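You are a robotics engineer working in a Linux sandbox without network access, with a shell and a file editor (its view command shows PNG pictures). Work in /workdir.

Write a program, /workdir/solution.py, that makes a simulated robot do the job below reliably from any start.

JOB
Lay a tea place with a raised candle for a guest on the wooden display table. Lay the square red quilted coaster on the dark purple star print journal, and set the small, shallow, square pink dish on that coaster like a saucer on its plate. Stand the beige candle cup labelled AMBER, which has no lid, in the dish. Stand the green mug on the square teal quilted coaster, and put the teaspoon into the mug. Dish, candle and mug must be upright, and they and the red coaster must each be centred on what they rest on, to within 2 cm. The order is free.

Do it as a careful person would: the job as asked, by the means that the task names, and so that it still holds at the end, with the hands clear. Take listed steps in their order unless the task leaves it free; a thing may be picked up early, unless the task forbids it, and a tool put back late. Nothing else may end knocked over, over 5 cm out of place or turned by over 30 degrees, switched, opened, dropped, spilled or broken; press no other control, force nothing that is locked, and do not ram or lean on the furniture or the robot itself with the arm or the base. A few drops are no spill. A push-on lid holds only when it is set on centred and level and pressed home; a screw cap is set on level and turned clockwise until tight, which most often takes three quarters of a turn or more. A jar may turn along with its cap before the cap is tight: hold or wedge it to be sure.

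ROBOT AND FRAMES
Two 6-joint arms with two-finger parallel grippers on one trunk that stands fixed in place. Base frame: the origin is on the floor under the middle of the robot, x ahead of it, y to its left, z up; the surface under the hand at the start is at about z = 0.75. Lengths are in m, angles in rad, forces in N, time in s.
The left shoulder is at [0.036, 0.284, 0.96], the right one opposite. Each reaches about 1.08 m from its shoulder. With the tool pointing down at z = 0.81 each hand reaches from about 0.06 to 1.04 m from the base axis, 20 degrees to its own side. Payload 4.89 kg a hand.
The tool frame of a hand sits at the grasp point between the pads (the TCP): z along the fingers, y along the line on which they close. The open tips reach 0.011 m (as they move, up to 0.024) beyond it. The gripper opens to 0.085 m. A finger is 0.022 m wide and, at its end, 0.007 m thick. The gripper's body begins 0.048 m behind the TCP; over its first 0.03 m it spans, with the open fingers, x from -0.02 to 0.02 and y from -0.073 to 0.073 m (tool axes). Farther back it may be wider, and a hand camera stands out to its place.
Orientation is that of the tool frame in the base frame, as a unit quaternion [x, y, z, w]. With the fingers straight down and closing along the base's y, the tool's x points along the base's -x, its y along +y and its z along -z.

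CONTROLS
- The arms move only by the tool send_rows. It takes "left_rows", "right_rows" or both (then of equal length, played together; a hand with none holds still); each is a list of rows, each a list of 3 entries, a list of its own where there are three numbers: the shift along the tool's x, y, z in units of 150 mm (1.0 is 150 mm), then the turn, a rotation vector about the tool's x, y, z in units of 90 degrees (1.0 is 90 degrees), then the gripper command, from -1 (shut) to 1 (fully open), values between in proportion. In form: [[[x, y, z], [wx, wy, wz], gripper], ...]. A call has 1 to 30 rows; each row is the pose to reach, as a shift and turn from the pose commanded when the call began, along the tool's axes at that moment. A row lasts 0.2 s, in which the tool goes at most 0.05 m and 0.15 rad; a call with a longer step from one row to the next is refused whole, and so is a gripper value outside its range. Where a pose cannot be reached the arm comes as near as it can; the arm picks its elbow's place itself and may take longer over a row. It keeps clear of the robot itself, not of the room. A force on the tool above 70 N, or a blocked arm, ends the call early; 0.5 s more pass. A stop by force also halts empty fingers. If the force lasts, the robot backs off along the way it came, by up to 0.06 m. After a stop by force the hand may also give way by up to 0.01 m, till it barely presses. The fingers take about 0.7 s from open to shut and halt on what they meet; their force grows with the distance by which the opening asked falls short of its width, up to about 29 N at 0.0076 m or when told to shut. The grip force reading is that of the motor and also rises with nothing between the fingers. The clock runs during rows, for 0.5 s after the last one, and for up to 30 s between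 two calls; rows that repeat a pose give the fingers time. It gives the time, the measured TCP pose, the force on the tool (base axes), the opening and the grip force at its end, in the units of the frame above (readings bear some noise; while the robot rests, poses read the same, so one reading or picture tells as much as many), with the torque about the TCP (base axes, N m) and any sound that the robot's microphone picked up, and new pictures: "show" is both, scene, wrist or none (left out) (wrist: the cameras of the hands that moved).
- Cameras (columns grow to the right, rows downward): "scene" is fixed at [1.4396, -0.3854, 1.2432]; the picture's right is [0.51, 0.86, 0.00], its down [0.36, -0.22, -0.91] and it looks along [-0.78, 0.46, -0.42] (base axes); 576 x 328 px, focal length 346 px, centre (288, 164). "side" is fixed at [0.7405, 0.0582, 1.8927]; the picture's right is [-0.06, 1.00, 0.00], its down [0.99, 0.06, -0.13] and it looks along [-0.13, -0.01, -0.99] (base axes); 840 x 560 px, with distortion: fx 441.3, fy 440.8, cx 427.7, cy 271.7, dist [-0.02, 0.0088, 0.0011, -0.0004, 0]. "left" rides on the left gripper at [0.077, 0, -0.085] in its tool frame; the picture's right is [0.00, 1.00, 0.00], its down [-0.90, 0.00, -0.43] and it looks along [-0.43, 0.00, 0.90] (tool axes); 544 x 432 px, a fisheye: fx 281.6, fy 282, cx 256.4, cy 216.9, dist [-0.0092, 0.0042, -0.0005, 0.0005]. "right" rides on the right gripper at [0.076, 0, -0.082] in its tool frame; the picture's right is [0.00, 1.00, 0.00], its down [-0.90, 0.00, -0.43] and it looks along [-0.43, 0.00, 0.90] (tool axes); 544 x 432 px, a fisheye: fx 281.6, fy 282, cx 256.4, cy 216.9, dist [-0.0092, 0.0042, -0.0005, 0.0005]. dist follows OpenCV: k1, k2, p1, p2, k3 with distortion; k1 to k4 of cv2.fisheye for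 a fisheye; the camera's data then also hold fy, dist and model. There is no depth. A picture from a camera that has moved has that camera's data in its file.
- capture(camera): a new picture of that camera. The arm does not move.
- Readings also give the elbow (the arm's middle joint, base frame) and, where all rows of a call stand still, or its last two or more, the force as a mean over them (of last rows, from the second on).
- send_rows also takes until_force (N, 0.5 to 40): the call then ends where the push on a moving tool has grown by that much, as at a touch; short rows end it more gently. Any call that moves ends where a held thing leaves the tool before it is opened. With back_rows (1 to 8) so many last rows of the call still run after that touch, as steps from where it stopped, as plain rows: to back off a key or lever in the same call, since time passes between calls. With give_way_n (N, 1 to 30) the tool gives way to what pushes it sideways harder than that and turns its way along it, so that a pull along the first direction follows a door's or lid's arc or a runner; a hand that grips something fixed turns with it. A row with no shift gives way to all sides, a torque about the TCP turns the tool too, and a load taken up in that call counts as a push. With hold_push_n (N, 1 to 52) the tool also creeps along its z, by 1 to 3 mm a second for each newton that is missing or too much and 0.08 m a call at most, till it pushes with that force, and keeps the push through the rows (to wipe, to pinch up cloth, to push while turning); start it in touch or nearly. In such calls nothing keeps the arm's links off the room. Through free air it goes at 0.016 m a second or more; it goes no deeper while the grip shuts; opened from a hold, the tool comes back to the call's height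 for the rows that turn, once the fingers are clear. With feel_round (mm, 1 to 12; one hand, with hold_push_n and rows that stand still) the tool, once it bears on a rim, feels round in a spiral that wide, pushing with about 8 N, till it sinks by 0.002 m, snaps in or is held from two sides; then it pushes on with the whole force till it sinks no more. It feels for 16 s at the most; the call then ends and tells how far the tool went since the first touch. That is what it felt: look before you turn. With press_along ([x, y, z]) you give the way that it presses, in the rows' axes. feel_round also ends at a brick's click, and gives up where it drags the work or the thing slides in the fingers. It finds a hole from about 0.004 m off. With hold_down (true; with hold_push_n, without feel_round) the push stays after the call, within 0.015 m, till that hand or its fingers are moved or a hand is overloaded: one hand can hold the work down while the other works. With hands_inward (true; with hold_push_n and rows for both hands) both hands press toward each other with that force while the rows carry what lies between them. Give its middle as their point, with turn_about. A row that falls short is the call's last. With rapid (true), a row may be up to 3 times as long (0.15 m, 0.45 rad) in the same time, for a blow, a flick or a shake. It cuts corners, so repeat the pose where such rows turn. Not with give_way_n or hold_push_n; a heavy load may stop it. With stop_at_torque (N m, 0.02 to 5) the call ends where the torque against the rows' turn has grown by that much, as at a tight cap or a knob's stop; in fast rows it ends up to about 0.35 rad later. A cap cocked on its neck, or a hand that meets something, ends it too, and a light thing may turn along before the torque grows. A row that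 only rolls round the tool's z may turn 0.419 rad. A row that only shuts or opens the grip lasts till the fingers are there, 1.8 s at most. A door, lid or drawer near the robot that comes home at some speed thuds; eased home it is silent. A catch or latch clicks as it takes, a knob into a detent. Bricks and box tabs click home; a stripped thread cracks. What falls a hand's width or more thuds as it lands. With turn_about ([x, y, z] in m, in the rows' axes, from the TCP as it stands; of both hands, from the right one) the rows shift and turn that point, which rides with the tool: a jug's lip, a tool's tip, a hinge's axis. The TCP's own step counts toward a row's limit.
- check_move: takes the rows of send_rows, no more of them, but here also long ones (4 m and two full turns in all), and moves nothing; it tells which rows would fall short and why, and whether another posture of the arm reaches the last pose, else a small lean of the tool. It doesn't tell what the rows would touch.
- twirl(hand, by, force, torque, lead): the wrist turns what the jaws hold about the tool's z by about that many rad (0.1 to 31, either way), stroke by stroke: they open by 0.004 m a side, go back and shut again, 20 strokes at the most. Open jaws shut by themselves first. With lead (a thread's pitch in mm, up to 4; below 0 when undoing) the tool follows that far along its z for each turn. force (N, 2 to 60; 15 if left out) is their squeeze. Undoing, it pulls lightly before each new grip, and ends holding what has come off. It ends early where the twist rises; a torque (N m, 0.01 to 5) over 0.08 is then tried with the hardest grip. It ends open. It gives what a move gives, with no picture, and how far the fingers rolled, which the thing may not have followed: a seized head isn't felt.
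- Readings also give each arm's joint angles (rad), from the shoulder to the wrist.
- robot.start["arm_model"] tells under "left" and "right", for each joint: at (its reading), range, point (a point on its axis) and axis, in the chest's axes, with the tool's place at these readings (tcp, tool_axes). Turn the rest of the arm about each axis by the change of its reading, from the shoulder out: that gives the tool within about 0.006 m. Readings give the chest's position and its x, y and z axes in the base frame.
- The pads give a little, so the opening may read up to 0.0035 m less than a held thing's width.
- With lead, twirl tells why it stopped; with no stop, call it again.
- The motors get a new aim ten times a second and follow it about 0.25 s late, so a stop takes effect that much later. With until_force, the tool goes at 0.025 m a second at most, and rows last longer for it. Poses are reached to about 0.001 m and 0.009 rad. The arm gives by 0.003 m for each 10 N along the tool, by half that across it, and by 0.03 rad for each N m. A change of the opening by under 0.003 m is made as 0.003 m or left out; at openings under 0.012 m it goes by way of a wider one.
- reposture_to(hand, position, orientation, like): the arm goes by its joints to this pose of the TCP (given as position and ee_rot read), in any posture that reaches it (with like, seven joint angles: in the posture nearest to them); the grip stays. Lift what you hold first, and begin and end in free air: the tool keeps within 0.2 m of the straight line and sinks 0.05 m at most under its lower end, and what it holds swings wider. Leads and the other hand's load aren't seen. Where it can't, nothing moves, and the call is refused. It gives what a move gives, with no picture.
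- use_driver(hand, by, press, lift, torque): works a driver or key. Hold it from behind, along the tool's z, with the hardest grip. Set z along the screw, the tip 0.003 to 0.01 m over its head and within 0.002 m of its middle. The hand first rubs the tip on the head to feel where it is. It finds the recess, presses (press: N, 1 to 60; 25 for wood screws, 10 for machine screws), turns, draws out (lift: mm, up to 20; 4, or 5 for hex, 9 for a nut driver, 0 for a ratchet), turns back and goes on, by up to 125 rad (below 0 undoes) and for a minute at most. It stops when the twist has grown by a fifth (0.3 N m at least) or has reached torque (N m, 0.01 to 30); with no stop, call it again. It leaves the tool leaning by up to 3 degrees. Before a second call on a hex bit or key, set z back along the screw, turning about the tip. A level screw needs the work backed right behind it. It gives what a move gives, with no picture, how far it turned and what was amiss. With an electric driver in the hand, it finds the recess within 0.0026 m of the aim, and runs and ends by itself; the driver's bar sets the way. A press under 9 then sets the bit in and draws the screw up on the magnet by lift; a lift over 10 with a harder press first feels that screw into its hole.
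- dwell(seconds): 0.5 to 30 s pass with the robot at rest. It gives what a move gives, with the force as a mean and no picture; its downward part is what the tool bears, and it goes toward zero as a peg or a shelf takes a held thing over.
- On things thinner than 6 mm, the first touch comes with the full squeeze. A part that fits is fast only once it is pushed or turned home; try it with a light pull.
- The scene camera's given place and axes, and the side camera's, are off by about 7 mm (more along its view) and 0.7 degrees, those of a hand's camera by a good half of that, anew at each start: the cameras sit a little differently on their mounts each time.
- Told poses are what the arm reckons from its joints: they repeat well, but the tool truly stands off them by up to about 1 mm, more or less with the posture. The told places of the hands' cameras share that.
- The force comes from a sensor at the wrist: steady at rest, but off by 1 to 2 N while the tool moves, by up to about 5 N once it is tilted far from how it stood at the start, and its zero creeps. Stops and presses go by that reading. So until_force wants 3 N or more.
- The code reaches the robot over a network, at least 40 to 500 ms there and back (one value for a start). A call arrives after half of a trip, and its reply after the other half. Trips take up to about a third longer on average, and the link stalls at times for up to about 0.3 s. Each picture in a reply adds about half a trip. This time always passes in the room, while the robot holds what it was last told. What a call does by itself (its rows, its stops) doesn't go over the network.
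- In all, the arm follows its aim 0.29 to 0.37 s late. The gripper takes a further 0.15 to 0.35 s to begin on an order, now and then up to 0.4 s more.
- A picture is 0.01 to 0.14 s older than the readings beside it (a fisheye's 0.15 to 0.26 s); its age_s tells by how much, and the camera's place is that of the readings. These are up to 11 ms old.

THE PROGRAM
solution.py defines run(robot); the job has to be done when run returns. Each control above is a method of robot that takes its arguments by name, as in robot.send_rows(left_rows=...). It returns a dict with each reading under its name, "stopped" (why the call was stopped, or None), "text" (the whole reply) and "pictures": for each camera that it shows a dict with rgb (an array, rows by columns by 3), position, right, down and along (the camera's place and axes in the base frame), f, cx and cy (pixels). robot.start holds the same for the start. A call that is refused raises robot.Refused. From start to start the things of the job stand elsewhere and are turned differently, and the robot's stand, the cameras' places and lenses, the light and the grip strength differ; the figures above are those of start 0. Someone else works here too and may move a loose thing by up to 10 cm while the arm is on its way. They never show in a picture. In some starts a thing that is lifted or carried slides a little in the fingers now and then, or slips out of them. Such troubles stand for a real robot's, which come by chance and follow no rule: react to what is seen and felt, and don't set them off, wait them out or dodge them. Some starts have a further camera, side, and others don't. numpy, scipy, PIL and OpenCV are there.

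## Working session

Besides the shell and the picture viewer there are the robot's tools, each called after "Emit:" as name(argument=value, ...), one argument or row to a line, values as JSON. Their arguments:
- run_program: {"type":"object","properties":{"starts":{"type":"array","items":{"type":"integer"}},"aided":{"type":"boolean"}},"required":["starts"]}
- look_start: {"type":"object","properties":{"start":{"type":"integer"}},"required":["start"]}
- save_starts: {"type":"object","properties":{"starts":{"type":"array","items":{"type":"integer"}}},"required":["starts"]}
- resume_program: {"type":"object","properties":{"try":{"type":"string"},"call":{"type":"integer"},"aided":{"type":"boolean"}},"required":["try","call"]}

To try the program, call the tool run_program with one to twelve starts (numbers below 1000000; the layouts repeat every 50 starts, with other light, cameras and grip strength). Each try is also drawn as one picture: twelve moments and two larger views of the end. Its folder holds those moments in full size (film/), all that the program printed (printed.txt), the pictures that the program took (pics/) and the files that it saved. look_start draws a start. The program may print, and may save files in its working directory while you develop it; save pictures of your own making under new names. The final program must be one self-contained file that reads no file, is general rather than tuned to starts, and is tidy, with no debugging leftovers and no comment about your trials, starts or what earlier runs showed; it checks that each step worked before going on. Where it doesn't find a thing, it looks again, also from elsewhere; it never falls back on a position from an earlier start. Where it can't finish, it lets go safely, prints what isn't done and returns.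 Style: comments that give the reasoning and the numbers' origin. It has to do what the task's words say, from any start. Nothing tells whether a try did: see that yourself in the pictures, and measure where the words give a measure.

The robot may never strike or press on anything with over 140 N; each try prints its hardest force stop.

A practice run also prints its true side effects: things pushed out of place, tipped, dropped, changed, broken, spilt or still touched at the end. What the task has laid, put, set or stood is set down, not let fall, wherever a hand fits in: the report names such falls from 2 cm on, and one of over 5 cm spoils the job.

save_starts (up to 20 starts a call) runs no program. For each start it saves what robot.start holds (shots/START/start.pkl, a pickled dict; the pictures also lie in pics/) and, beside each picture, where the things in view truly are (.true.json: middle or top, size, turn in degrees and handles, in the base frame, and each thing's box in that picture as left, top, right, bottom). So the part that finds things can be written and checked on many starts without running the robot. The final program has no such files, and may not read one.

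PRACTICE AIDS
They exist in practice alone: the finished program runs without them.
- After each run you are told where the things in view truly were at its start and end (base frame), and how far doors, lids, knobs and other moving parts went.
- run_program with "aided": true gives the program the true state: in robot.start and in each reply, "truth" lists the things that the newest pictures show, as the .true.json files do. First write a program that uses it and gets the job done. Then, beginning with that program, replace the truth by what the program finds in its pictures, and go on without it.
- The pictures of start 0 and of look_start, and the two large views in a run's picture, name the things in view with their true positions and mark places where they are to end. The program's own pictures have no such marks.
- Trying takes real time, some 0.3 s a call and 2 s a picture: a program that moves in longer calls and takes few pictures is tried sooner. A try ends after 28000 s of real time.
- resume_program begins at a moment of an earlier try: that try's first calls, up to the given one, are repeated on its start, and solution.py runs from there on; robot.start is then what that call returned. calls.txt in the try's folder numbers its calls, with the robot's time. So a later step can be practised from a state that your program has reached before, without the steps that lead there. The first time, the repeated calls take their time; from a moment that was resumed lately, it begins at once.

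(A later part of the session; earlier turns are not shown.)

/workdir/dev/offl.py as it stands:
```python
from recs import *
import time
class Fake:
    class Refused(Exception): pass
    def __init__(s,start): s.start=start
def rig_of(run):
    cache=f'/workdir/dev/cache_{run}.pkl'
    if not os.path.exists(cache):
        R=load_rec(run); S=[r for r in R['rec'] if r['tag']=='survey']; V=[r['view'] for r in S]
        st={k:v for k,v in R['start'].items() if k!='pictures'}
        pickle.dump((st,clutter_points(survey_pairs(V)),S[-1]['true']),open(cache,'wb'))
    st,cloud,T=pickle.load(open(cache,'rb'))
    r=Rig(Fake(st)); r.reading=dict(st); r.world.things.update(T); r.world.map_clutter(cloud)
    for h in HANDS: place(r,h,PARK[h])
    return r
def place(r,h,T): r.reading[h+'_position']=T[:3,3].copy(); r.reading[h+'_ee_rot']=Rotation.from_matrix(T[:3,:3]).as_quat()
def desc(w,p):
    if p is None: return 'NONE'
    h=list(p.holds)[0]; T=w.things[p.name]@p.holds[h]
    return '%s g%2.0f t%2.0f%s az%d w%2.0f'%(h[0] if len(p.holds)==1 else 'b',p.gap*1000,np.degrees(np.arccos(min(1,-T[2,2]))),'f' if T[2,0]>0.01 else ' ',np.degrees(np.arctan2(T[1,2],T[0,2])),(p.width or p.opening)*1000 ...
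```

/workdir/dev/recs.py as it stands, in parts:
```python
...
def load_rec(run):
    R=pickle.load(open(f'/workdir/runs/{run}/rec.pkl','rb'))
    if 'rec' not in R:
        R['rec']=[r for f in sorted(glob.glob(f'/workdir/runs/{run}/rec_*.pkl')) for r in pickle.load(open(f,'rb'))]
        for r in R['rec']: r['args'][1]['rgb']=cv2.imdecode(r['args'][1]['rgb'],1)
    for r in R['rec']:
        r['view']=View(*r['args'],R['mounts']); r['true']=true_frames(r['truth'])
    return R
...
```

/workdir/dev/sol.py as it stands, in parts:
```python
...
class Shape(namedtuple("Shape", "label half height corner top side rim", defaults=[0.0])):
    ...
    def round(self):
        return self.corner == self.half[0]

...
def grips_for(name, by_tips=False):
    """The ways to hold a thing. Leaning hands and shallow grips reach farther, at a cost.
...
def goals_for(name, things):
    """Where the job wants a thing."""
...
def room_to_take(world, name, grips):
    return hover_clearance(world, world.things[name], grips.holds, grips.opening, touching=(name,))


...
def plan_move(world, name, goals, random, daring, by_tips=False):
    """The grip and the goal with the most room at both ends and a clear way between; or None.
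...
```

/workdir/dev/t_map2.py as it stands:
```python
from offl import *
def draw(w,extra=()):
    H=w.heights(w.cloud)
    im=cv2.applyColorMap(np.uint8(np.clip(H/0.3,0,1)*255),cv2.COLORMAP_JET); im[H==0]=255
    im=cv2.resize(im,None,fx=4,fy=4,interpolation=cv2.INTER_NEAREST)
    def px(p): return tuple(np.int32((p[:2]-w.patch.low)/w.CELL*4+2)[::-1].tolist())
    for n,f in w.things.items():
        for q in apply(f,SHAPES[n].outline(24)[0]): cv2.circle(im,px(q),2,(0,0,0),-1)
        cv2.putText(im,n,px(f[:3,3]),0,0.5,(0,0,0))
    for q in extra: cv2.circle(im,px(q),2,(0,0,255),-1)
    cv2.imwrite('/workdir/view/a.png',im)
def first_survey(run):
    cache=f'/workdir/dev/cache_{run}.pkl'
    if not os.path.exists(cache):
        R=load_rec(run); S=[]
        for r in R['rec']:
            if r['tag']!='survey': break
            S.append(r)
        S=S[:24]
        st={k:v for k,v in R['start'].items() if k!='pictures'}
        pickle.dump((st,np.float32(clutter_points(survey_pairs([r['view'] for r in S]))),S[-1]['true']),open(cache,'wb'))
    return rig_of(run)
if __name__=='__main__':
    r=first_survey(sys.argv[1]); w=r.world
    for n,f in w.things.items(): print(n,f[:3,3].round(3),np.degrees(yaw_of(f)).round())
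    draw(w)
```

```bash
cd /workdir/dev; python3 brief.py 036 55,88,51 | cut -c1-3500
```

```text
== 036_start51
80 SURVEY unsure ['spoon'] | 118 INSPECT spoon[-0.9 2.6] yaw1 views 2 | 118 PLAN red on journal left+right g19 t0 w162 | 165 STALE teal[6.0 58.1] yaw-1 m0.49 b0.3 | 169 MOVED teal [7.0 75.7] m0.76 now teal[1.0 0.4] | 179 support journal[0.2 0.4] m0.60 b0.6 | 206 PLAN mug on teal right g28 t0 w78 | 229 lower None | 254 PLAN dish on red right g35 t0 w80 | 275 lower None | 303 PLAN candle on dish left g29 t0 w68 | 325 lower None | 362 PLAN spoon on mug right g32 t28f w6 | 411 lower [2.5] | 415 follow spoon[0.6 -4.8 -69.7] yaw-1 tilt62 m0.00 binf | 437 END left [] failures {'red': 0, 'mug': 0, 'dish': 0, 'candle': 0, 'spoon': 0}
== 036_start55
79 SURVEY unsure ['candle'] | 120 SLIDE by [0.0 -15.0] 11 | 120 PLAN red on None left g12 t0 w85 | 148 slid by [-0.5 -14.0] 10 | 148 SLIDE by [0.0 15.0] 11 | 148 PLAN red on None left g16 t0 w85 | 174 MOVED red [0.2 -3.0] m0.87 now red[0.1 0.4] | 174 follow red[0.1 0.4] m0.87 b0.3 NOT OK | 174 slid by [0.2 12.0] 9 | 174 PLAN red on journal left+right g15 t0 w162 | 266 PLAN mug on teal right g29 t0 w78 | 288 lower None | 313 PLAN dish on red right g35 t0 w80 | 334 lower None | 364 TROUBLE candle: there is no room to handle it | 364 PLAN spoon on mug left g32 t28f w6 | 422 lower None | 426 follow spoon[0.2 5.0 -67.2] yaw1 tilt63 m0.00 binf | 438 MAKE ROOM | 438 TROUBLE candle: there is no room to handle it | 438 PLAN candle on dish right g3 t40 w68 | 472 lower None | 542 END left [] failures {'red': 0, 'mug': 0, 'dish': 0, 'candle': 2, 'spoon': 0}
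== 036_start88
82 SURVEY spoon[3.8 -2.4] yaw-5 unsure [] | 82 SLIDE by [0.0 -30.0] -23 | 82 PLAN red on None left g24 t0 w85 | 134 MOVED red [0.6 6.0] m0.91 now red[0.5 -0.3] | 134 follow red[0.5 -0.3] m0.91 b0.3 NOT OK | 134 slid by [0.6 -24.0] -17 | 134 PLAN red on journal left+right g21 t0 w162 | 216 PLAN mug on teal right g29 t0 w78 | 238 lower None | 244 seat mug[0.3 1.0 -24.8] sl24 SLID now mug[0.3 1.0 -0.8] | 247 STOP stopped in row 5 (right hand): the held thing left the tool; the commanded pose is now the measured one | 247 ASIDE | 247 WIDTH [66.6] | 250 TROUBLE mug: stopped in row 5 (right hand): the held thing left the tool | 262 PLAN dish on red right g26 t0 w80 | 283 lower None | 311 PLAN candle on dish left g27 t30f w68 | 335 lower None | 353 support dish[0.5 0.8] m0.51 b0.5 | 375 PLAN mug on teal right g29 t0 w78 | 396 lower None | 423 PLAN spoon on mug right g32 t28f w6 | 434 MOVED spoon [3.5 -1.6] m0.94 now spoon[0.3 -0.9] yaw-1 | 434 TROUBLE teaspoon: something has been moved | 444 PLAN spoon on mug right g32 t28f w6 | 462 STALE spoon[56.5 75.2 -4.0] yaw4 tilt18 m0.00 b0.4 | 464 WIDTH [0.0] | 469 MOVED spoon [55.2 77.9] m0.72 now spoon[1.3 -2.6 -4.0] yaw5 tilt18 | 469 follow spoon[1.3 -2.6 -4.0] yaw5 tilt18 m0.72 b0.9 NOT OK | 469 TROUBLE teaspoon: it is not in the fingers | 479 INSPECT spoon[1.4 -2.2 -4.0] yaw4 tilt18 views 2 | 479 PLAN spoon on mug right g32 t28f w6 | 490 follow spoon[1.8 -1.5 -4.0] yaw3 tilt18 m0.86 b0.6 | 502 STOP stopped in row 6 (right hand): the held thing left the tool; the commanded pose is now the measured one | 502 ASIDE | 502 WIDTH [0.0] | 506 MOVED spoon [4.5 -7.7] m0.68 now spoon[1.5 -0.5 -3.0] yaw-1 tilt13 | 506 follow spoon[1.5 -0.5 -3.0] yaw-1 tilt13 m0.68 b0.7 NOT OK | 506 TROUBLE teaspoon: stopped in row 6 (right hand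): the held thing left the tool | 516 INSPECT spoon[0.8 -0.6 -3.0] tilt13 views 2 | 516 PLAN spoon on mug right g32 t28 w6 | 530 follow spoon[0.6 1.1 -3.0] yaw-1 tilt13 m0.90 b0.6 | 565 lower None | 569 follow spoon[-5.2 -39.0 -62.0] yaw-150 tilt63 m0.97 b1.0 | 590 END left [] failures {'red': 0, 'mug': 1, 'dish': 0, 'candle': 0, 'spoon': 3}
```

```bash
cd /workdir/dev; cat > t_55.py <<'E'
from t_map2 import *
run=sys.argv[1]; r=first_survey(run); w=r.world; R=load_rec(run)
x=[x for x in R['rec'] if x['time']<=float(sys.argv[2])][-1]; w.things.update(x['things']); w.top=Delaunay([f[:2,3] for f in w.things.values()])
name=sys.argv[3]
print([(list(g.holds),round(1000*room_to_take(w,name,g).max())) for g in grips_for(name)])
for d in (0,0.002,0.004): print(desc(w,plan_move(w,name,goals_for(name,w.things),r.random,d)))
draw(w)
E
OMP_NUM_THREADS=1 python3 t_55.py 036_start55 364 candle
```

```text
[(['left'], 3), (['right'], 6)]
NONE
NONE
r g 3 t40f az0 w68
```

View /workdir/view/a.png

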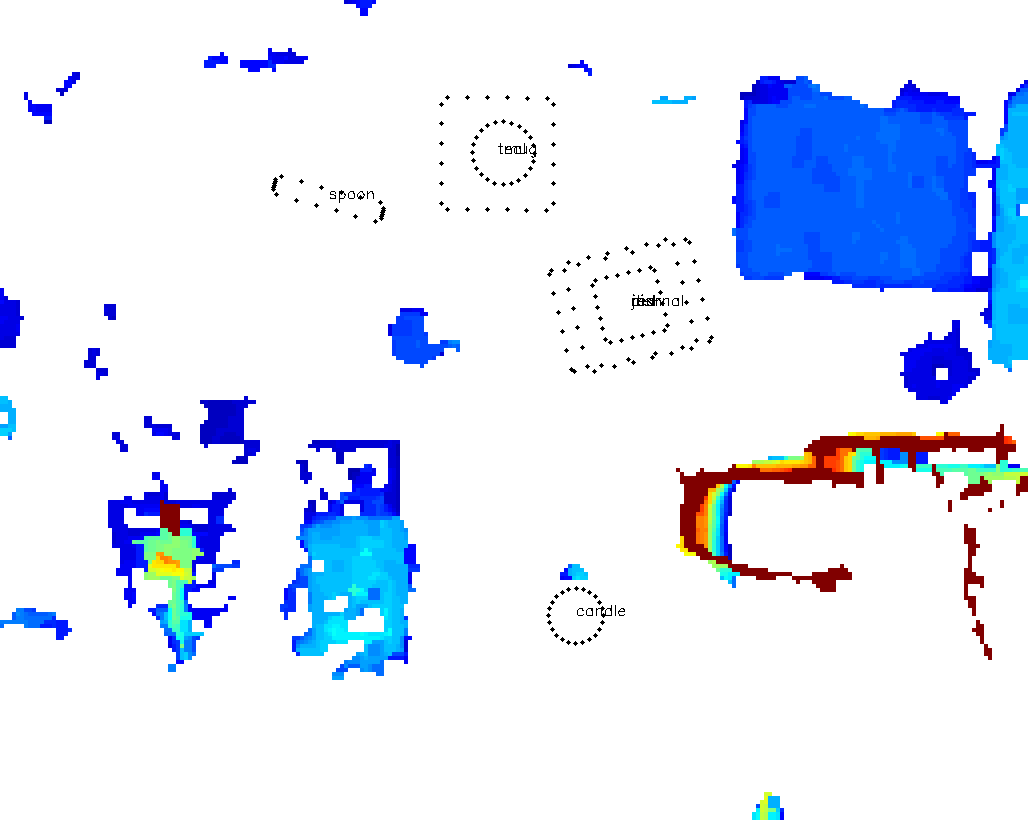

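Emit:
run_program(
  starts=[58,59,60,61,63,64,65,66,67],
  aided=true,
)

```text
start 58: the program ran to its end; ended at 449 s after 213 calls; force stops 0; side effects: none; picture: runs/037_start58/film.png
truly, at the start (base frame, m): quilted blossom print coaster middle [0.418, 0.121, 0.752], turned 180.0 degrees; cloth-bound star print journal middle [0.642, 0.12, 0.758], turned 87.0 degrees; pin dish middle [0.851, -0.06, 0.761], turned 177.0 degrees; scented candle middle [0.8, 0.119, 0.794], turned 167.0 degrees; mug middle [0.563, -0.132, 0.797], turned -90.0 degrees; quilted tiger print coaster middle [0.42, -0.05, 0.752], turned -90.0 degrees; teaspoon middle [0.442, -0.267, 0.757], turned 167.0 degrees; embossing press lever middle [0.906, -0.46, 1.013], turned to -0.0 degrees (shut 0.0, open 58.0); thank-you card middle [0.64, -0.3, 0.75], turned -88.0 degrees; security tag pin middle [0.765, -0.392, 0.765], turned -90.0 degrees; ticket roll middle [0.65, -0.15, 0.778], turned -90.0 degrees; thank-you card middle [0.64, -0.41, 0.75], turned -92.0 degrees; security tag middle [0.765, -0.4, 0.76], turned -90.0 degrees; ticket printer print key middle [0.916, -0.268, 0.842], slid to -0.0 (shut 0.0, open 0.002); brass tag tray middle [0.765, -0.44, 0.759], turned -90.0 degrees; security tag pin middle [0.764, -0.472, 0.765], turned -84.0 degrees
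truly, at the end (base frame, m): quilted blossom print coaster middle [0.641, 0.121, 0.768], turned 163.0 degrees; cloth-bound star print journal middle [0.642, 0.12, 0.758], turned 87.0 degrees; pin dish middle [0.641, 0.12, 0.782], turned 162.0 degrees; scented candle middle [0.641, 0.12, 0.819], turned 179.0 degrees; mug middle [0.422, -0.059, 0.802], turned -79.0 degrees; quilted tiger print coaster middle [0.42, -0.05, 0.752], turned -90.0 degrees; teaspoon middle [0.423, -0.06, 0.824], turned 105.0 degrees; folded orange grove print pyjama shorts middle [0.466, 0.399, 0.802], turned -92.0 degrees; folded orange grove print pyjama shorts middle [0.461, 0.396, 0.781], turned -90.0 degrees; folded orange grove print pyjama shorts middle [0.456, 0.399, 0.76], turned -92.0 degrees; folded orange grove print pyjama top middle [0.524, 0.711, 0.829], turned -92.0 degrees; quilted tiger print clutch middle [0.791, 0.461, 1.034], turned -93.0 degrees; folded orange grove print pyjama top middle [0.519, 0.714, 0.806], turned -94.0 degrees
truly, parts that move: embossing press lever turns from 0 (shut) to 58 (open) degrees: -0 at the start, -0 to -0 on the way, -0 at the end; ticket printer print key slides from 0 (shut) to 2 (open) mm: -0 at the start, -0 to -0 on the way, -0 at the end; ticket printer lid turns from 0 (shut) to 105 (open) degrees: -0 at the start, -0 to -0 on the way, -0 at the end; ticket printer power dial turns from 0 (shut) to 90 (open) degrees: 0 at the start, 0 to 0 on the way, 0 at the end
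left [] t 449

start 59: the program ran to its end; ended at 580 s after 269 calls; force stops 0; side effects: none; picture: runs/037_start59/film.png
truly, at the start (base frame, m): quilted blossom print coaster middle [0.532, 0.242, 0.752], turned -118.0 degrees; cloth-bound star print journal middle [0.785, 0.18, 0.758], turned 87.0 degrees; pin dish middle [0.902, 0.028, 0.761], turned -10.0 degrees; scented candle middle [0.962, 0.154, 0.794], turned 173.0 degrees; mug middle [0.665, -0.042, 0.797], turned -90.0 degrees; quilted tiger print coaster middle [0.52, 0.05, 0.752], turned -90.0 degrees; teaspoon middle [0.645, -0.212, 0.757], turned -102.0 degrees; folded orange grove print pyjama shorts middle [0.566, 0.499, 0.802], turned -92.0 degrees; folded orange grove print pyjama shorts middle [0.561, 0.496, 0.781], turned -90.0 degrees; ticket roll middle [0.75, -0.05, 0.778], turned -90.0 degrees; folded orange grove print pyjama shorts middle [0.556, 0.499, 0.76], turned -92.0 degrees; thank-you card middle [0.74, -0.2, 0.75], turned -88.0 degrees
truly, at the end (base frame, m): quilted blossom print coaster middle [0.784, 0.181, 0.768], turned 177.0 degrees; cloth-bound star print journal middle [0.785, 0.18, 0.758], turned 87.0 degrees; pin dish middle [0.784, 0.181, 0.782], turned -3.0 degrees; scented candle middle [0.786, 0.182, 0.819], turned 141.0 degrees; mug middle [0.52, 0.039, 0.802], turned -91.0 degrees; quilted tiger print coaster middle [0.52, 0.05, 0.752], turned -90.0 degrees; teaspoon middle [0.52, 0.076, 0.824], turned -89.0 degrees; folded orange grove print pyjama shorts middle [0.566, 0.499, 0.802], turned -92.0 degrees; folded orange grove print pyjama shorts middle [0.561, 0.496, 0.781], turned -90.0 degrees; folded orange grove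 print pyjama shorts middle [0.556, 0.499, 0.76], turned -92.0 degrees
truly, parts that move: ticket printer print key slides from 0 (shut) to 2 (open) mm: -0 at the start, -0 to -0 on the way, -0 at the end; ticket printer lid turns from 0 (shut) to 105 (open) degrees: -0 at the start, -0 to -0 on the way, -0 at the end; ticket printer power dial turns from 0 (shut) to 90 (open) degrees: 0 at the start, 0 to 0 on the way, 0 at the end
mug: something has been moved
teaspoon: stopped in row 6 (right hand): the held thing left the tool
left [] t 580

start 60: the program ran to its end; ended at 530 s after 236 calls; force stops 0; side effects: none; picture: runs/037_start60/film.png
truly, at the start (base frame, m): quilted blossom print coaster middle [0.47, 0.248, 0.752], turned -38.0 degrees; cloth-bound star print journal middle [0.668, 0.225, 0.758], turned -16.0 degrees; pin dish middle [0.881, 0.072, 0.761], turned 139.0 degrees; scented candle middle [0.894, 0.228, 0.794], turned -96.0 degrees; mug middle [0.68, 0.032, 0.797], turned -90.0 degrees; quilted tiger print coaster middle [0.496, -0.019, 0.752], turned -13.0 degrees; teaspoon middle [0.436, -0.275, 0.757], turned 113.0 degrees; ticket roll middle [0.7, -0.05, 0.778], turned -90.0 degrees; thank-you card middle [0.69, -0.2, 0.75], turned -88.0 degrees; thank-you card middle [0.69, -0.31, 0.75], turned -92.0 degrees; security tag pin middle [0.815, -0.292, 0.765], turned -90.0 degrees; folded orange grove print pyjama shorts middle [0.516, 0.499, 0.802], turned -92.0 degrees; security tag middle [0.815, -0.3, 0.76], turned -90.0 degrees; folded orange grove print pyjama shorts middle [0.511, 0.496, 0.781], turned -90.0 degrees; embossing press lever middle [0.956, -0.36, 1.013], turned to -0.0 degrees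 (shut 0.0, open 58.0); brass tag tray middle [0.815, -0.34, 0.759], turned -90.0 degrees
truly, at the end (base frame, m): quilted blossom print coaster middle [0.666, 0.225, 0.768], turned -62.0 degrees; cloth-bound star print journal middle [0.668, 0.225, 0.758], turned -16.0 degrees; pin dish middle [0.667, 0.226, 0.782], turned -152.0 degrees; scented candle middle [0.665, 0.227, 0.819], turned -70.0 degrees; mug middle [0.492, -0.028, 0.802], turned -114.0 degrees; quilted tiger print coaster middle [0.496, -0.019, 0.752], turned -13.0 degrees; teaspoon middle [0.489, -0.029, 0.825], turned 63.0 degrees; folded orange grove print pyjama shorts middle [0.516, 0.499, 0.802], turned -92.0 degrees; folded orange grove print pyjama shorts middle [0.511, 0.496, 0.781], turned -90.0 degrees; folded orange grove print pyjama shorts middle [0.506, 0.499, 0.76], turned -92.0 degrees
truly, parts that move: embossing press lever turns from 0 (shut) to 58 (open) degrees: -0 at the start, -0 to -0 on the way, -0 at the end; ticket printer print key slides from 0 (shut) to 2 (open) mm: -0 at the start, -0 to -0 on the way, -0 at the end; ticket printer lid turns from 0 (shut) to 105 (open) degrees: -0 at the start, -0 to -0 on the way, -0 at the end; ticket printer power dial turns from 0 (shut) to 90 (open) degrees: 0 at the start, 0 to 0 on the way, 0 at the end
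pink dish: it is no longer where the fingers expect it
left [] t 529

start 61: the program ran to its end; ended at 549 s after 268 calls; force stops 0; side effects: none; picture: runs/037_start61/film.png
truly, at the start (base frame, m): quilted blossom print coaster middle [0.425, 0.1, 0.752], turned 5.0 degrees; cloth-bound star print journal middle [0.699, 0.138, 0.758], turned 174.0 degrees; pin dish middle [1.045, -0.026, 0.761], turned 18.0 degrees; scented candle middle [0.859, 0.105, 0.794], turned 110.0 degrees; mug middle [0.596, -0.039, 0.797], turned -90.0 degrees; quilted tiger print coaster middle [0.455, -0.066, 0.752], turned -97.0 degrees; teaspoon middle [0.557, -0.242, 0.757], turned 31.0 degrees; ticket roll middle [0.7, -0.15, 0.778], turned -90.0 degrees; thank-you card middle [0.69, -0.3, 0.75], turned -88.0 degrees; folded orange grove print pyjama shorts middle [0.516, 0.399, 0.802], turned -92.0 degrees; folded orange grove print pyjama shorts middle [0.511, 0.396, 0.781], turned -90.0 degrees; thank-you card middle [0.69, -0.41, 0.75], turned -92.0 degrees; folded orange grove print pyjama shorts middle [0.506, 0.399, 0.76], turned -92.0 degrees; security tag pin middle [0.815, -0.392, 0.765], turned -90.0 degrees; security tag middle [0.815, -0.4, 0.76], turned -90.0 degrees; embossing press lever middle [0.956, -0.46, 1.013], turned to -0.0 degrees (shut 0.0, open 58.0)
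truly, at the end (base frame, m): quilted blossom print coaster middle [0.698, 0.138, 0.768], turned -6.0 degrees; cloth-bound star print journal middle [0.699, 0.138, 0.758], turned 174.0 degrees; pin dish middle [0.698, 0.139, 0.782], turned 84.0 degrees; scented candle middle [0.698, 0.14, 0.819], turned 134.0 degrees; mug middle [0.45, -0.076, 0.802], turned -113.0 degrees; quilted tiger print coaster middle [0.455, -0.066, 0.752], turned -97.0 degrees; teaspoon middle [0.448, -0.076, 0.824], turned 68.0 degrees; folded orange grove print pyjama shorts middle [0.516, 0.399, 0.802], turned -92.0 degrees; folded orange grove print pyjama shorts middle [0.511, 0.396, 0.781], turned -90.0 degrees; folded orange grove print pyjama shorts middle [0.506, 0.399, 0.76], turned -92.0 degrees; folded orange grove print pyjama top middle [0.574, 0.711, 0.829], turned -92.0 degrees
truly, parts that move: embossing press lever turns from 0 (shut) to 58 (open) degrees: -0 at the start, -0 to -0 on the way, -0 at the end; ticket printer print key slides from 0 (shut) to 2 (open) mm: -0 at the start, -0 to -0 on the way, -0 at the end; ticket printer lid turns from 0 (shut) to 105 (open) degrees: -0 at the start, -0 to -0 on the way, -0 at the end; ticket printer power dial turns from 0 (shut) to 90 (open) degrees: 0 at the start, 0 to 0 on the way, 0 at the end; embossing press ram slides from 0 (shut) to 27 (open) mm: -0 at the start, -0 to -0 on the way, -0 at the end
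red coaster: something has been moved
mug: it has slid too far in the fingers
left [] t 549

start 63: the program ran to its end; ended at 564 s after 266 calls; force stops 0; side effects: none; picture: runs/037_start63/film.png
truly, at the start (base frame, m): quilted blossom print coaster middle [0.482, 0.137, 0.752], turned 91.0 degrees; cloth-bound star print journal middle [0.695, 0.159, 0.758], turned -85.0 degrees; pin dish middle [0.951, -0.103, 0.761], turned -72.0 degrees; scented candle middle [1.011, 0.082, 0.794], turned -108.0 degrees; mug middle [0.615, -0.126, 0.797], turned -90.0 degrees; quilted tiger print coaster middle [0.427, -0.116, 0.752], turned -3.0 degrees; teaspoon middle [0.552, -0.345, 0.757], turned -178.0 degrees; ticket roll middle [0.7, -0.15, 0.778], turned -90.0 degrees; thank-you card middle [0.69, -0.3, 0.75], turned -88.0 degrees; folded orange grove print pyjama shorts middle [0.516, 0.399, 0.802], turned -92.0 degrees; folded orange grove print pyjama shorts middle [0.511, 0.396, 0.781], turned -90.0 degrees; thank-you card middle [0.69, -0.41, 0.75], turned -92.0 degrees; folded orange grove print pyjama shorts middle [0.506, 0.399, 0.76], turned -92.0 degrees; quilted tiger print clutch middle [0.841, 0.461, 1.034], turned -93.0 degrees
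truly, at the end (base frame, m): quilted blossom print coaster middle [0.693, 0.158, 0.768], turned 95.0 degrees; cloth-bound star print journal middle [0.695, 0.159, 0.758], turned -85.0 degrees; pin dish middle [0.693, 0.157, 0.782], turned -85.0 degrees; scented candle middle [0.691, 0.155, 0.819], turned -104.0 degrees; mug middle [0.426, -0.126, 0.802], turned -96.0 degrees; quilted tiger print coaster middle [0.427, -0.116, 0.752], turned -3.0 degrees; teaspoon middle [0.427, -0.091, 0.823], turned -93.0 degrees; folded orange grove print pyjama shorts middle [0.516, 0.399, 0.802], turned -92.0 degrees; folded orange grove print pyjama shorts middle [0.511, 0.396, 0.781], turned -90.0 degrees; folded orange grove print pyjama shorts middle [0.506, 0.399, 0.76], turned -92.0 degrees; folded orange grove print pyjama top middle [0.574, 0.711, 0.829], turned -92.0 degrees
truly, parts that move: ticket printer print key slides from 0 (shut) to 2 (open) mm: -0 at the start, -0 to -0 on the way, -0 at the end; ticket printer lid turns from 0 (shut) to 105 (open) degrees: -0 at the start, -0 to -0 on the way, -0 at the end; embossing press lever turns from 0 (shut) to 58 (open) degrees: -0 at the start, -0 to -0 on the way, -0 at the end; embossing press ram slides from 0 (shut) to 27 (open) mm: -0 at the start, -0 to -0 on the way, -0 at the end; ticket printer power dial turns from 0 (shut) to 90 (open) degrees: 0 at the start, 0 to 0 on the way, 0 at the end
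teaspoon: stopped in row 5 (right hand): the held thing left the tool
teaspoon: it is no longer where the fingers expect it
left [] t 563

start 64: the program ran to its end; ended at 471 s after 235 calls; force stops 0; side effects: none; picture: runs/037_start64/film.png
truly, at the start (base frame, m): quilted blossom print coaster middle [0.472, 0.203, 0.752], turned -5.0 degrees; cloth-bound star print journal middle [0.7, 0.206, 0.758], turned 72.0 degrees; pin dish middle [0.991, -0.009, 0.761], turned -115.0 degrees; scented candle middle [0.962, 0.177, 0.794], turned -157.0 degrees; mug middle [0.649, -0.082, 0.797], turned -90.0 degrees; quilted tiger print coaster middle [0.505, 0.006, 0.752], turned 90.0 degrees; teaspoon middle [0.431, -0.293, 0.757], turned 88.0 degrees; folded orange grove print pyjama shorts middle [0.566, 0.449, 0.802], turned -92.0 degrees; folded orange grove print pyjama shorts middle [0.561, 0.446, 0.781], turned -90.0 degrees; quilted tiger print clutch middle [0.891, 0.511, 1.034], turned -93.0 degrees; folded orange grove print pyjama shorts middle [0.556, 0.449, 0.76], turned -92.0 degrees; star print scrunchie middle [0.794, 0.548, 0.765], turned -90.0 degrees; ticket roll middle [0.75, -0.1, 0.778], turned -90.0 degrees; thank-you card middle [0.74, -0.25, 0.75], turned -88.0 degrees; quilted tiger print tote bag middle [0.976, 0.518, 1.053], turned -93.0 degrees
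truly, at the end (base frame, m): quilted blossom print coaster middle [0.699, 0.204, 0.768], turned -137.0 degrees; cloth-bound star print journal middle [0.7, 0.206, 0.758], turned 72.0 degrees; pin dish middle [0.699, 0.205, 0.782], turned -137.0 degrees; scented candle middle [0.699, 0.204, 0.819], turned -129.0 degrees; mug middle [0.507, -0.003, 0.802], turned -78.0 degrees; quilted tiger print coaster middle [0.505, 0.006, 0.752], turned 90.0 degrees; teaspoon middle [0.508, -0.001, 0.823], turned 104.0 degrees; folded orange grove print pyjama shorts middle [0.566, 0.449, 0.802], turned -92.0 degrees; folded orange grove print pyjama shorts middle [0.561, 0.446, 0.781], turned -90.0 degrees; folded orange grove print pyjama shorts middle [0.556, 0.449, 0.76], turned -92.0 degrees
truly, parts that move: ticket printer print key slides from 0 (shut) to 2 (open) mm: -0 at the start, -0 to -0 on the way, -0 at the end; ticket printer lid turns from 0 (shut) to 105 (open) degrees: -0 at the start, -0 to -0 on the way, -0 at the end; embossing press lever turns from 0 (shut) to 58 (open) degrees: -0 at the start, -0 to -0 on the way, -0 at the end; ticket printer power dial turns from 0 (shut) to 90 (open) degrees: 0 at the start, 0 to 0 on the way, 0 at the end; embossing press ram slides from 0 (shut) to 27 (open) mm: -0 at the start, -0 to -0 on the way, -0 at the end
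left [] t 471

start 65: the program ran to its end; ended at 515 s after 249 calls; force stops 0; side effects: none; picture: runs/037_start65/film.png
truly, at the start (base frame, m): quilted blossom print coaster middle [0.434, 0.128, 0.752], turned 168.0 degrees; cloth-bound star print journal middle [0.665, 0.15, 0.758], turned -105.0 degrees; pin dish middle [0.84, -0.07, 0.761], turned 11.0 degrees; scented candle middle [1.055, 0.068, 0.794], turned 30.0 degrees; mug middle [0.73, -0.044, 0.797], turned -90.0 degrees; quilted tiger print coaster middle [0.532, -0.044, 0.752], turned -90.0 degrees; teaspoon middle [0.553, -0.351, 0.757], turned 21.0 degrees; ticket roll middle [0.7, -0.15, 0.778], turned -90.0 degrees; folded orange grove print pyjama shorts middle [0.516, 0.399, 0.802], turned -92.0 degrees
truly, at the end (base frame, m): quilted blossom print coaster middle [0.665, 0.151, 0.768], turned 166.0 degrees; cloth-bound star print journal middle [0.666, 0.15, 0.758], turned -104.0 degrees; pin dish middle [0.664, 0.151, 0.782], turned -14.0 degrees; scented candle middle [0.665, 0.151, 0.819], turned 74.0 degrees; mug middle [0.527, -0.053, 0.802], turned -120.0 degrees; quilted tiger print coaster middle [0.532, -0.044, 0.752], turned -90.0 degrees; teaspoon middle [0.528, -0.053, 0.823], turned 60.0 degrees; folded orange grove print pyjama shorts middle [0.516, 0.399, 0.802], turned -92.0 degrees; folded orange grove print pyjama shorts middle [0.511, 0.396, 0.781], turned -90.0 degrees; folded orange grove print pyjama shorts middle [0.506, 0.399, 0.76], turned -92.0 degrees; folded orange grove print pyjama top middle [0.574, 0.711, 0.829], turned -92.0 degrees
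truly, parts that move: ticket printer print key slides from 0 (shut) to 2 (open) mm: -0 at the start, -0 to -0 on the way, -0 at the end; ticket printer lid turns from 0 (shut) to 105 (open) degrees: -0 at the start, -0 to -0 on the way, -0 at the end; ticket printer power dial turns from 0 (shut) to 90 (open) degrees: 0 at the start, 0 to 0 on the way, 0 at the end; embossing press ram slides from 0 (shut) to 27 (open) mm: -0 at the start, -0 to -0 on the way, -0 at the end
left [] t 514

start 66: the program ran to its end; ended at 521 s after 256 calls; force stops 0; side effects: none; picture: runs/037_start66/film.png
truly, at the start (base frame, m): quilted blossom print coaster middle [0.418, 0.138, 0.752], turned -107.0 degrees; cloth-bound star print journal middle [0.64, 0.124, 0.758], turned -75.0 degrees; pin dish middle [0.85, -0.037, 0.761], turned -130.0 degrees; scented candle middle [0.865, 0.095, 0.794], turned -77.0 degrees; mug middle [0.555, -0.111, 0.797], turned -90.0 degrees; quilted tiger print coaster middle [0.42, -0.05, 0.752], turned -90.0 degrees; teaspoon middle [0.453, -0.244, 0.757], turned -142.0 degrees; quilted tiger print clutch middle [0.791, 0.461, 1.034], turned -93.0 degrees; thank-you card middle [0.64, -0.3, 0.75], turned -88.0 degrees; ticket roll middle [0.65, -0.15, 0.778], turned -90.0 degrees; thank-you card middle [0.64, -0.41, 0.75], turned -92.0 degrees; quilted tiger print tote bag middle [0.876, 0.468, 1.053], turned -93.0 degrees; folded orange grove print pyjama shorts middle [0.466, 0.399, 0.802], turned -92.0 degrees; security tag pin middle [0.765, -0.392, 0.765], turned -90.0 degrees; security tag middle [0.765, -0.4, 0.76], turned -90.0 degrees; embossing press lever middle [0.906, -0.46, 1.013], turned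 to -0.0 degrees (shut 0.0, open 58.0)
truly, at the end (base frame, m): quilted blossom print coaster middle [0.638, 0.125, 0.768], turned -164.0 degrees; cloth-bound star print journal middle [0.64, 0.124, 0.758], turned -75.0 degrees; pin dish middle [0.639, 0.126, 0.782], turned -74.0 degrees; scented candle middle [0.638, 0.125, 0.819], turned -31.0 degrees; mug middle [0.42, -0.058, 0.802], turned -91.0 degrees; quilted tiger print coaster middle [0.42, -0.05, 0.752], turned -90.0 degrees; teaspoon middle [0.42, -0.022, 0.824], turned -91.0 degrees; folded orange grove print pyjama shorts middle [0.466, 0.399, 0.802], turned -92.0 degrees; folded orange grove print pyjama shorts middle [0.461, 0.396, 0.781], turned -90.0 degrees; folded orange grove print pyjama shorts middle [0.456, 0.399, 0.76], turned -92.0 degrees; folded orange grove print pyjama top middle [0.524, 0.711, 0.829], turned -92.0 degrees; quilted tiger print clutch middle [0.791, 0.461, 1.034], turned -93.0 degrees; folded orange grove print pyjama top middle [0.519, 0.714, 0.806], turned -94.0 degrees
truly, parts that move: embossing press lever turns from 0 (shut) to 58 (open) degrees: -0 at the start, -0 to -0 on the way, -0 at the end; ticket printer print key slides from 0 (shut) to 2 (open) mm: -0 at the start, -0 to -0 on the way, -0 at the end; ticket printer lid turns from 0 (shut) to 105 (open) degrees: -0 at the start, -0 to -0 on the way, -0 at the end
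red coaster: the fingers did not come down beside it
left [] t 520

start 67: the program ran to its end; ended at 502 s after 251 calls; force stops 0; side effects: none; picture: runs/037_start67/film.png
truly, at the start (base frame, m): quilted blossom print coaster middle [0.45, 0.19, 0.752], turned -90.0 degrees; cloth-bound star print journal middle [0.655, 0.171, 0.758], turned -18.0 degrees; pin dish middle [0.971, -0.039, 0.761], turned 74.0 degrees; scented candle middle [1.002, 0.117, 0.794], turned -176.0 degrees; mug middle [0.68, -0.018, 0.797], turned -90.0 degrees; quilted tiger print coaster middle [0.498, -0.112, 0.752], turned -117.0 degrees; teaspoon middle [0.43, -0.36, 0.757], turned -30.0 degrees; folded orange grove print pyjama shorts middle [0.516, 0.449, 0.802], turned -92.0 degrees; folded orange grove print pyjama shorts middle [0.511, 0.446, 0.781], turned -90.0 degrees; folded orange grove print pyjama shorts middle [0.506, 0.449, 0.76], turned -92.0 degrees; quilted tiger print clutch middle [0.841, 0.511, 1.034], turned -93.0 degrees; ticket roll middle [0.7, -0.1, 0.778], turned -90.0 degrees; thank-you card middle [0.69, -0.25, 0.75], turned -88.0 degrees; thank-you card middle [0.69, -0.36, 0.75], turned -92.0 degrees
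truly, at the end (base frame, m): quilted blossom print coaster middle [0.73, 0.171, 0.768], turned -136.0 degrees; cloth-bound star print journal middle [0.73, 0.17, 0.758], turned -16.0 degrees; pin dish middle [0.731, 0.17, 0.782], turned 134.0 degrees; scented candle middle [0.73, 0.168, 0.819], turned -132.0 degrees; mug middle [0.494, -0.121, 0.802], turned -117.0 degrees; quilted tiger print coaster middle [0.498, -0.112, 0.752], turned -117.0 degrees; teaspoon middle [0.494, -0.121, 0.823], turned 62.0 degrees; folded orange grove print pyjama shorts middle [0.516, 0.449, 0.802], turned -92.0 degrees; folded orange grove print pyjama shorts middle [0.511, 0.446, 0.781], turned -90.0 degrees; folded orange grove print pyjama shorts middle [0.506, 0.449, 0.76], turned -92.0 degrees
truly, parts that move: ticket printer print key slides from 0 (shut) to 2 (open) mm: -0 at the start, -0 to -0 on the way, -0 at the end; ticket printer lid turns from 0 (shut) to 105 (open) degrees: -0 at the start, -0 to -0 on the way, -0 at the end; ticket printer power dial turns from 0 (shut) to 90 (open) degrees: 0 at the start, 0 to 0 on the way, 0 at the end; embossing press lever turns from 0 (shut) to 58 (open) degrees: -0 at the start, -0 to -0 on the way, -0 at the end; embossing press ram slides from 0 (shut) to 27 (open) mm: -0 at the start, -0 to -0 on the way, -0 at the end
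left [] t 502
```

```bash
cd /workdir/dev; for s in 60 61 63 65; do echo "== $s"; grep -E -B2 -A2 "TROUBLE|MOVED|STALE" ../runs/037_start$s/log.txt | cut -c1-110 | sed 's/ 0.0\]/]/' | tr '\n' '|' | cut -c1-1700; echo; done; grep -hE "lower|held red" ../runs/037_start65/log.txt | head -8
```

```text
== 60
275 follow dish[1.0 1.2] yaw-0 m1.00 b0.2 |282 lower None|282 MOVED dish [89.2 -33.6] m0.98 now dish[0.9 0.8 0.0] yaw0|287 follow dish[1.0 0.3] yaw0 m1.00 b0.2 |287 TROUBLE pink dish: it is no longer where the fingers expect it|300 INSPECT dish[2.2 -0.5] yaw0 views 2|300 PLAN spoon on mug right g32 t28 w6|

== 61
130 follow red[3.1 -0.6] yaw0 m0.88 b0.4 |136 lower [-0.8]|136 STALE red[72.1 10.4] yaw-1 m0.05 b0.4|136 follow red[72.1 10.4] yaw-1 m0.05 b0.4 NOT OK|140 MOVED red [68.0 12.1] m0.86 now red[4.1 -1.7 0.0] yaw-1|140 follow red[4.1 -1.7] yaw-1 m0.86 b0.5 NOT OK|140 TROUBLE red coaster: something has been moved|149 INSPECT red[3.2 -1.6] yaw-1 views 2|149 PLAN mug on teal left g29 t0 w78|--|187 lower [-1.1]|191 follow mug[1.4 -1.5] yaw-1 m0.70 b0.2 |191 TROUBLE mug: it has slid too far in the fingers|206 INSPECT mug[0.5 -0.4] yaw-1 views 2|206 PLAN red on journal left+right g15 t0 w162|

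== 63
442 WIDTH [0.0]|446 follow spoon[0.8 -0.5] yaw-0 m0.95 b0.6 |446 TROUBLE teaspoon: stopped in row 5 (right hand): the held thing left the tool|456 INSPECT spoon[0.9 0.2] yaw0 views 2|456 PLAN spoon on mug right g32 t28f w6|469 follow spoon[0.2 0.1] yaw0 m0.94 b0.6 |475 lower [-1.5]|476 MOVED spoon [-72.1 37.4] m0.85 now spoon[0.3 -0.3 -3.0] yaw0 tilt13|481 follow spoon[0.2 -0.1 -3.0] yaw-0 tilt13 m0.96 b0.6 |481 TROUBLE teaspoon: it is no longer where the fingers expect it|490 INSPECT spoon[0.5 -0.3 -3.0] yaw-1 tilt13 views 2|490 PLAN spoon on mug right g32 t28f w6|

== 65

155 lower [-0.0]
163 held red [-0.1 0.2 0.3] tilt 1 0 w[160.9]
167 held red [0.2 0.5 -0.5] tilt 1 0 w[160.5]
170 held red [-0.0 1.3 -0.3] tilt 0 0 w[160.6]
174 held red [0.7 1.2 -0.3] tilt 0 0 w[160.4]
178 held red [-0.2 0.7 -0.4] tilt 0 0 w[160.6]
181 held red [0.3 0.6 -0.2] tilt 0 0 w[160.9]
183 held red [0.0 0.5 -0.7] tilt 0 0 w[160.5]
```

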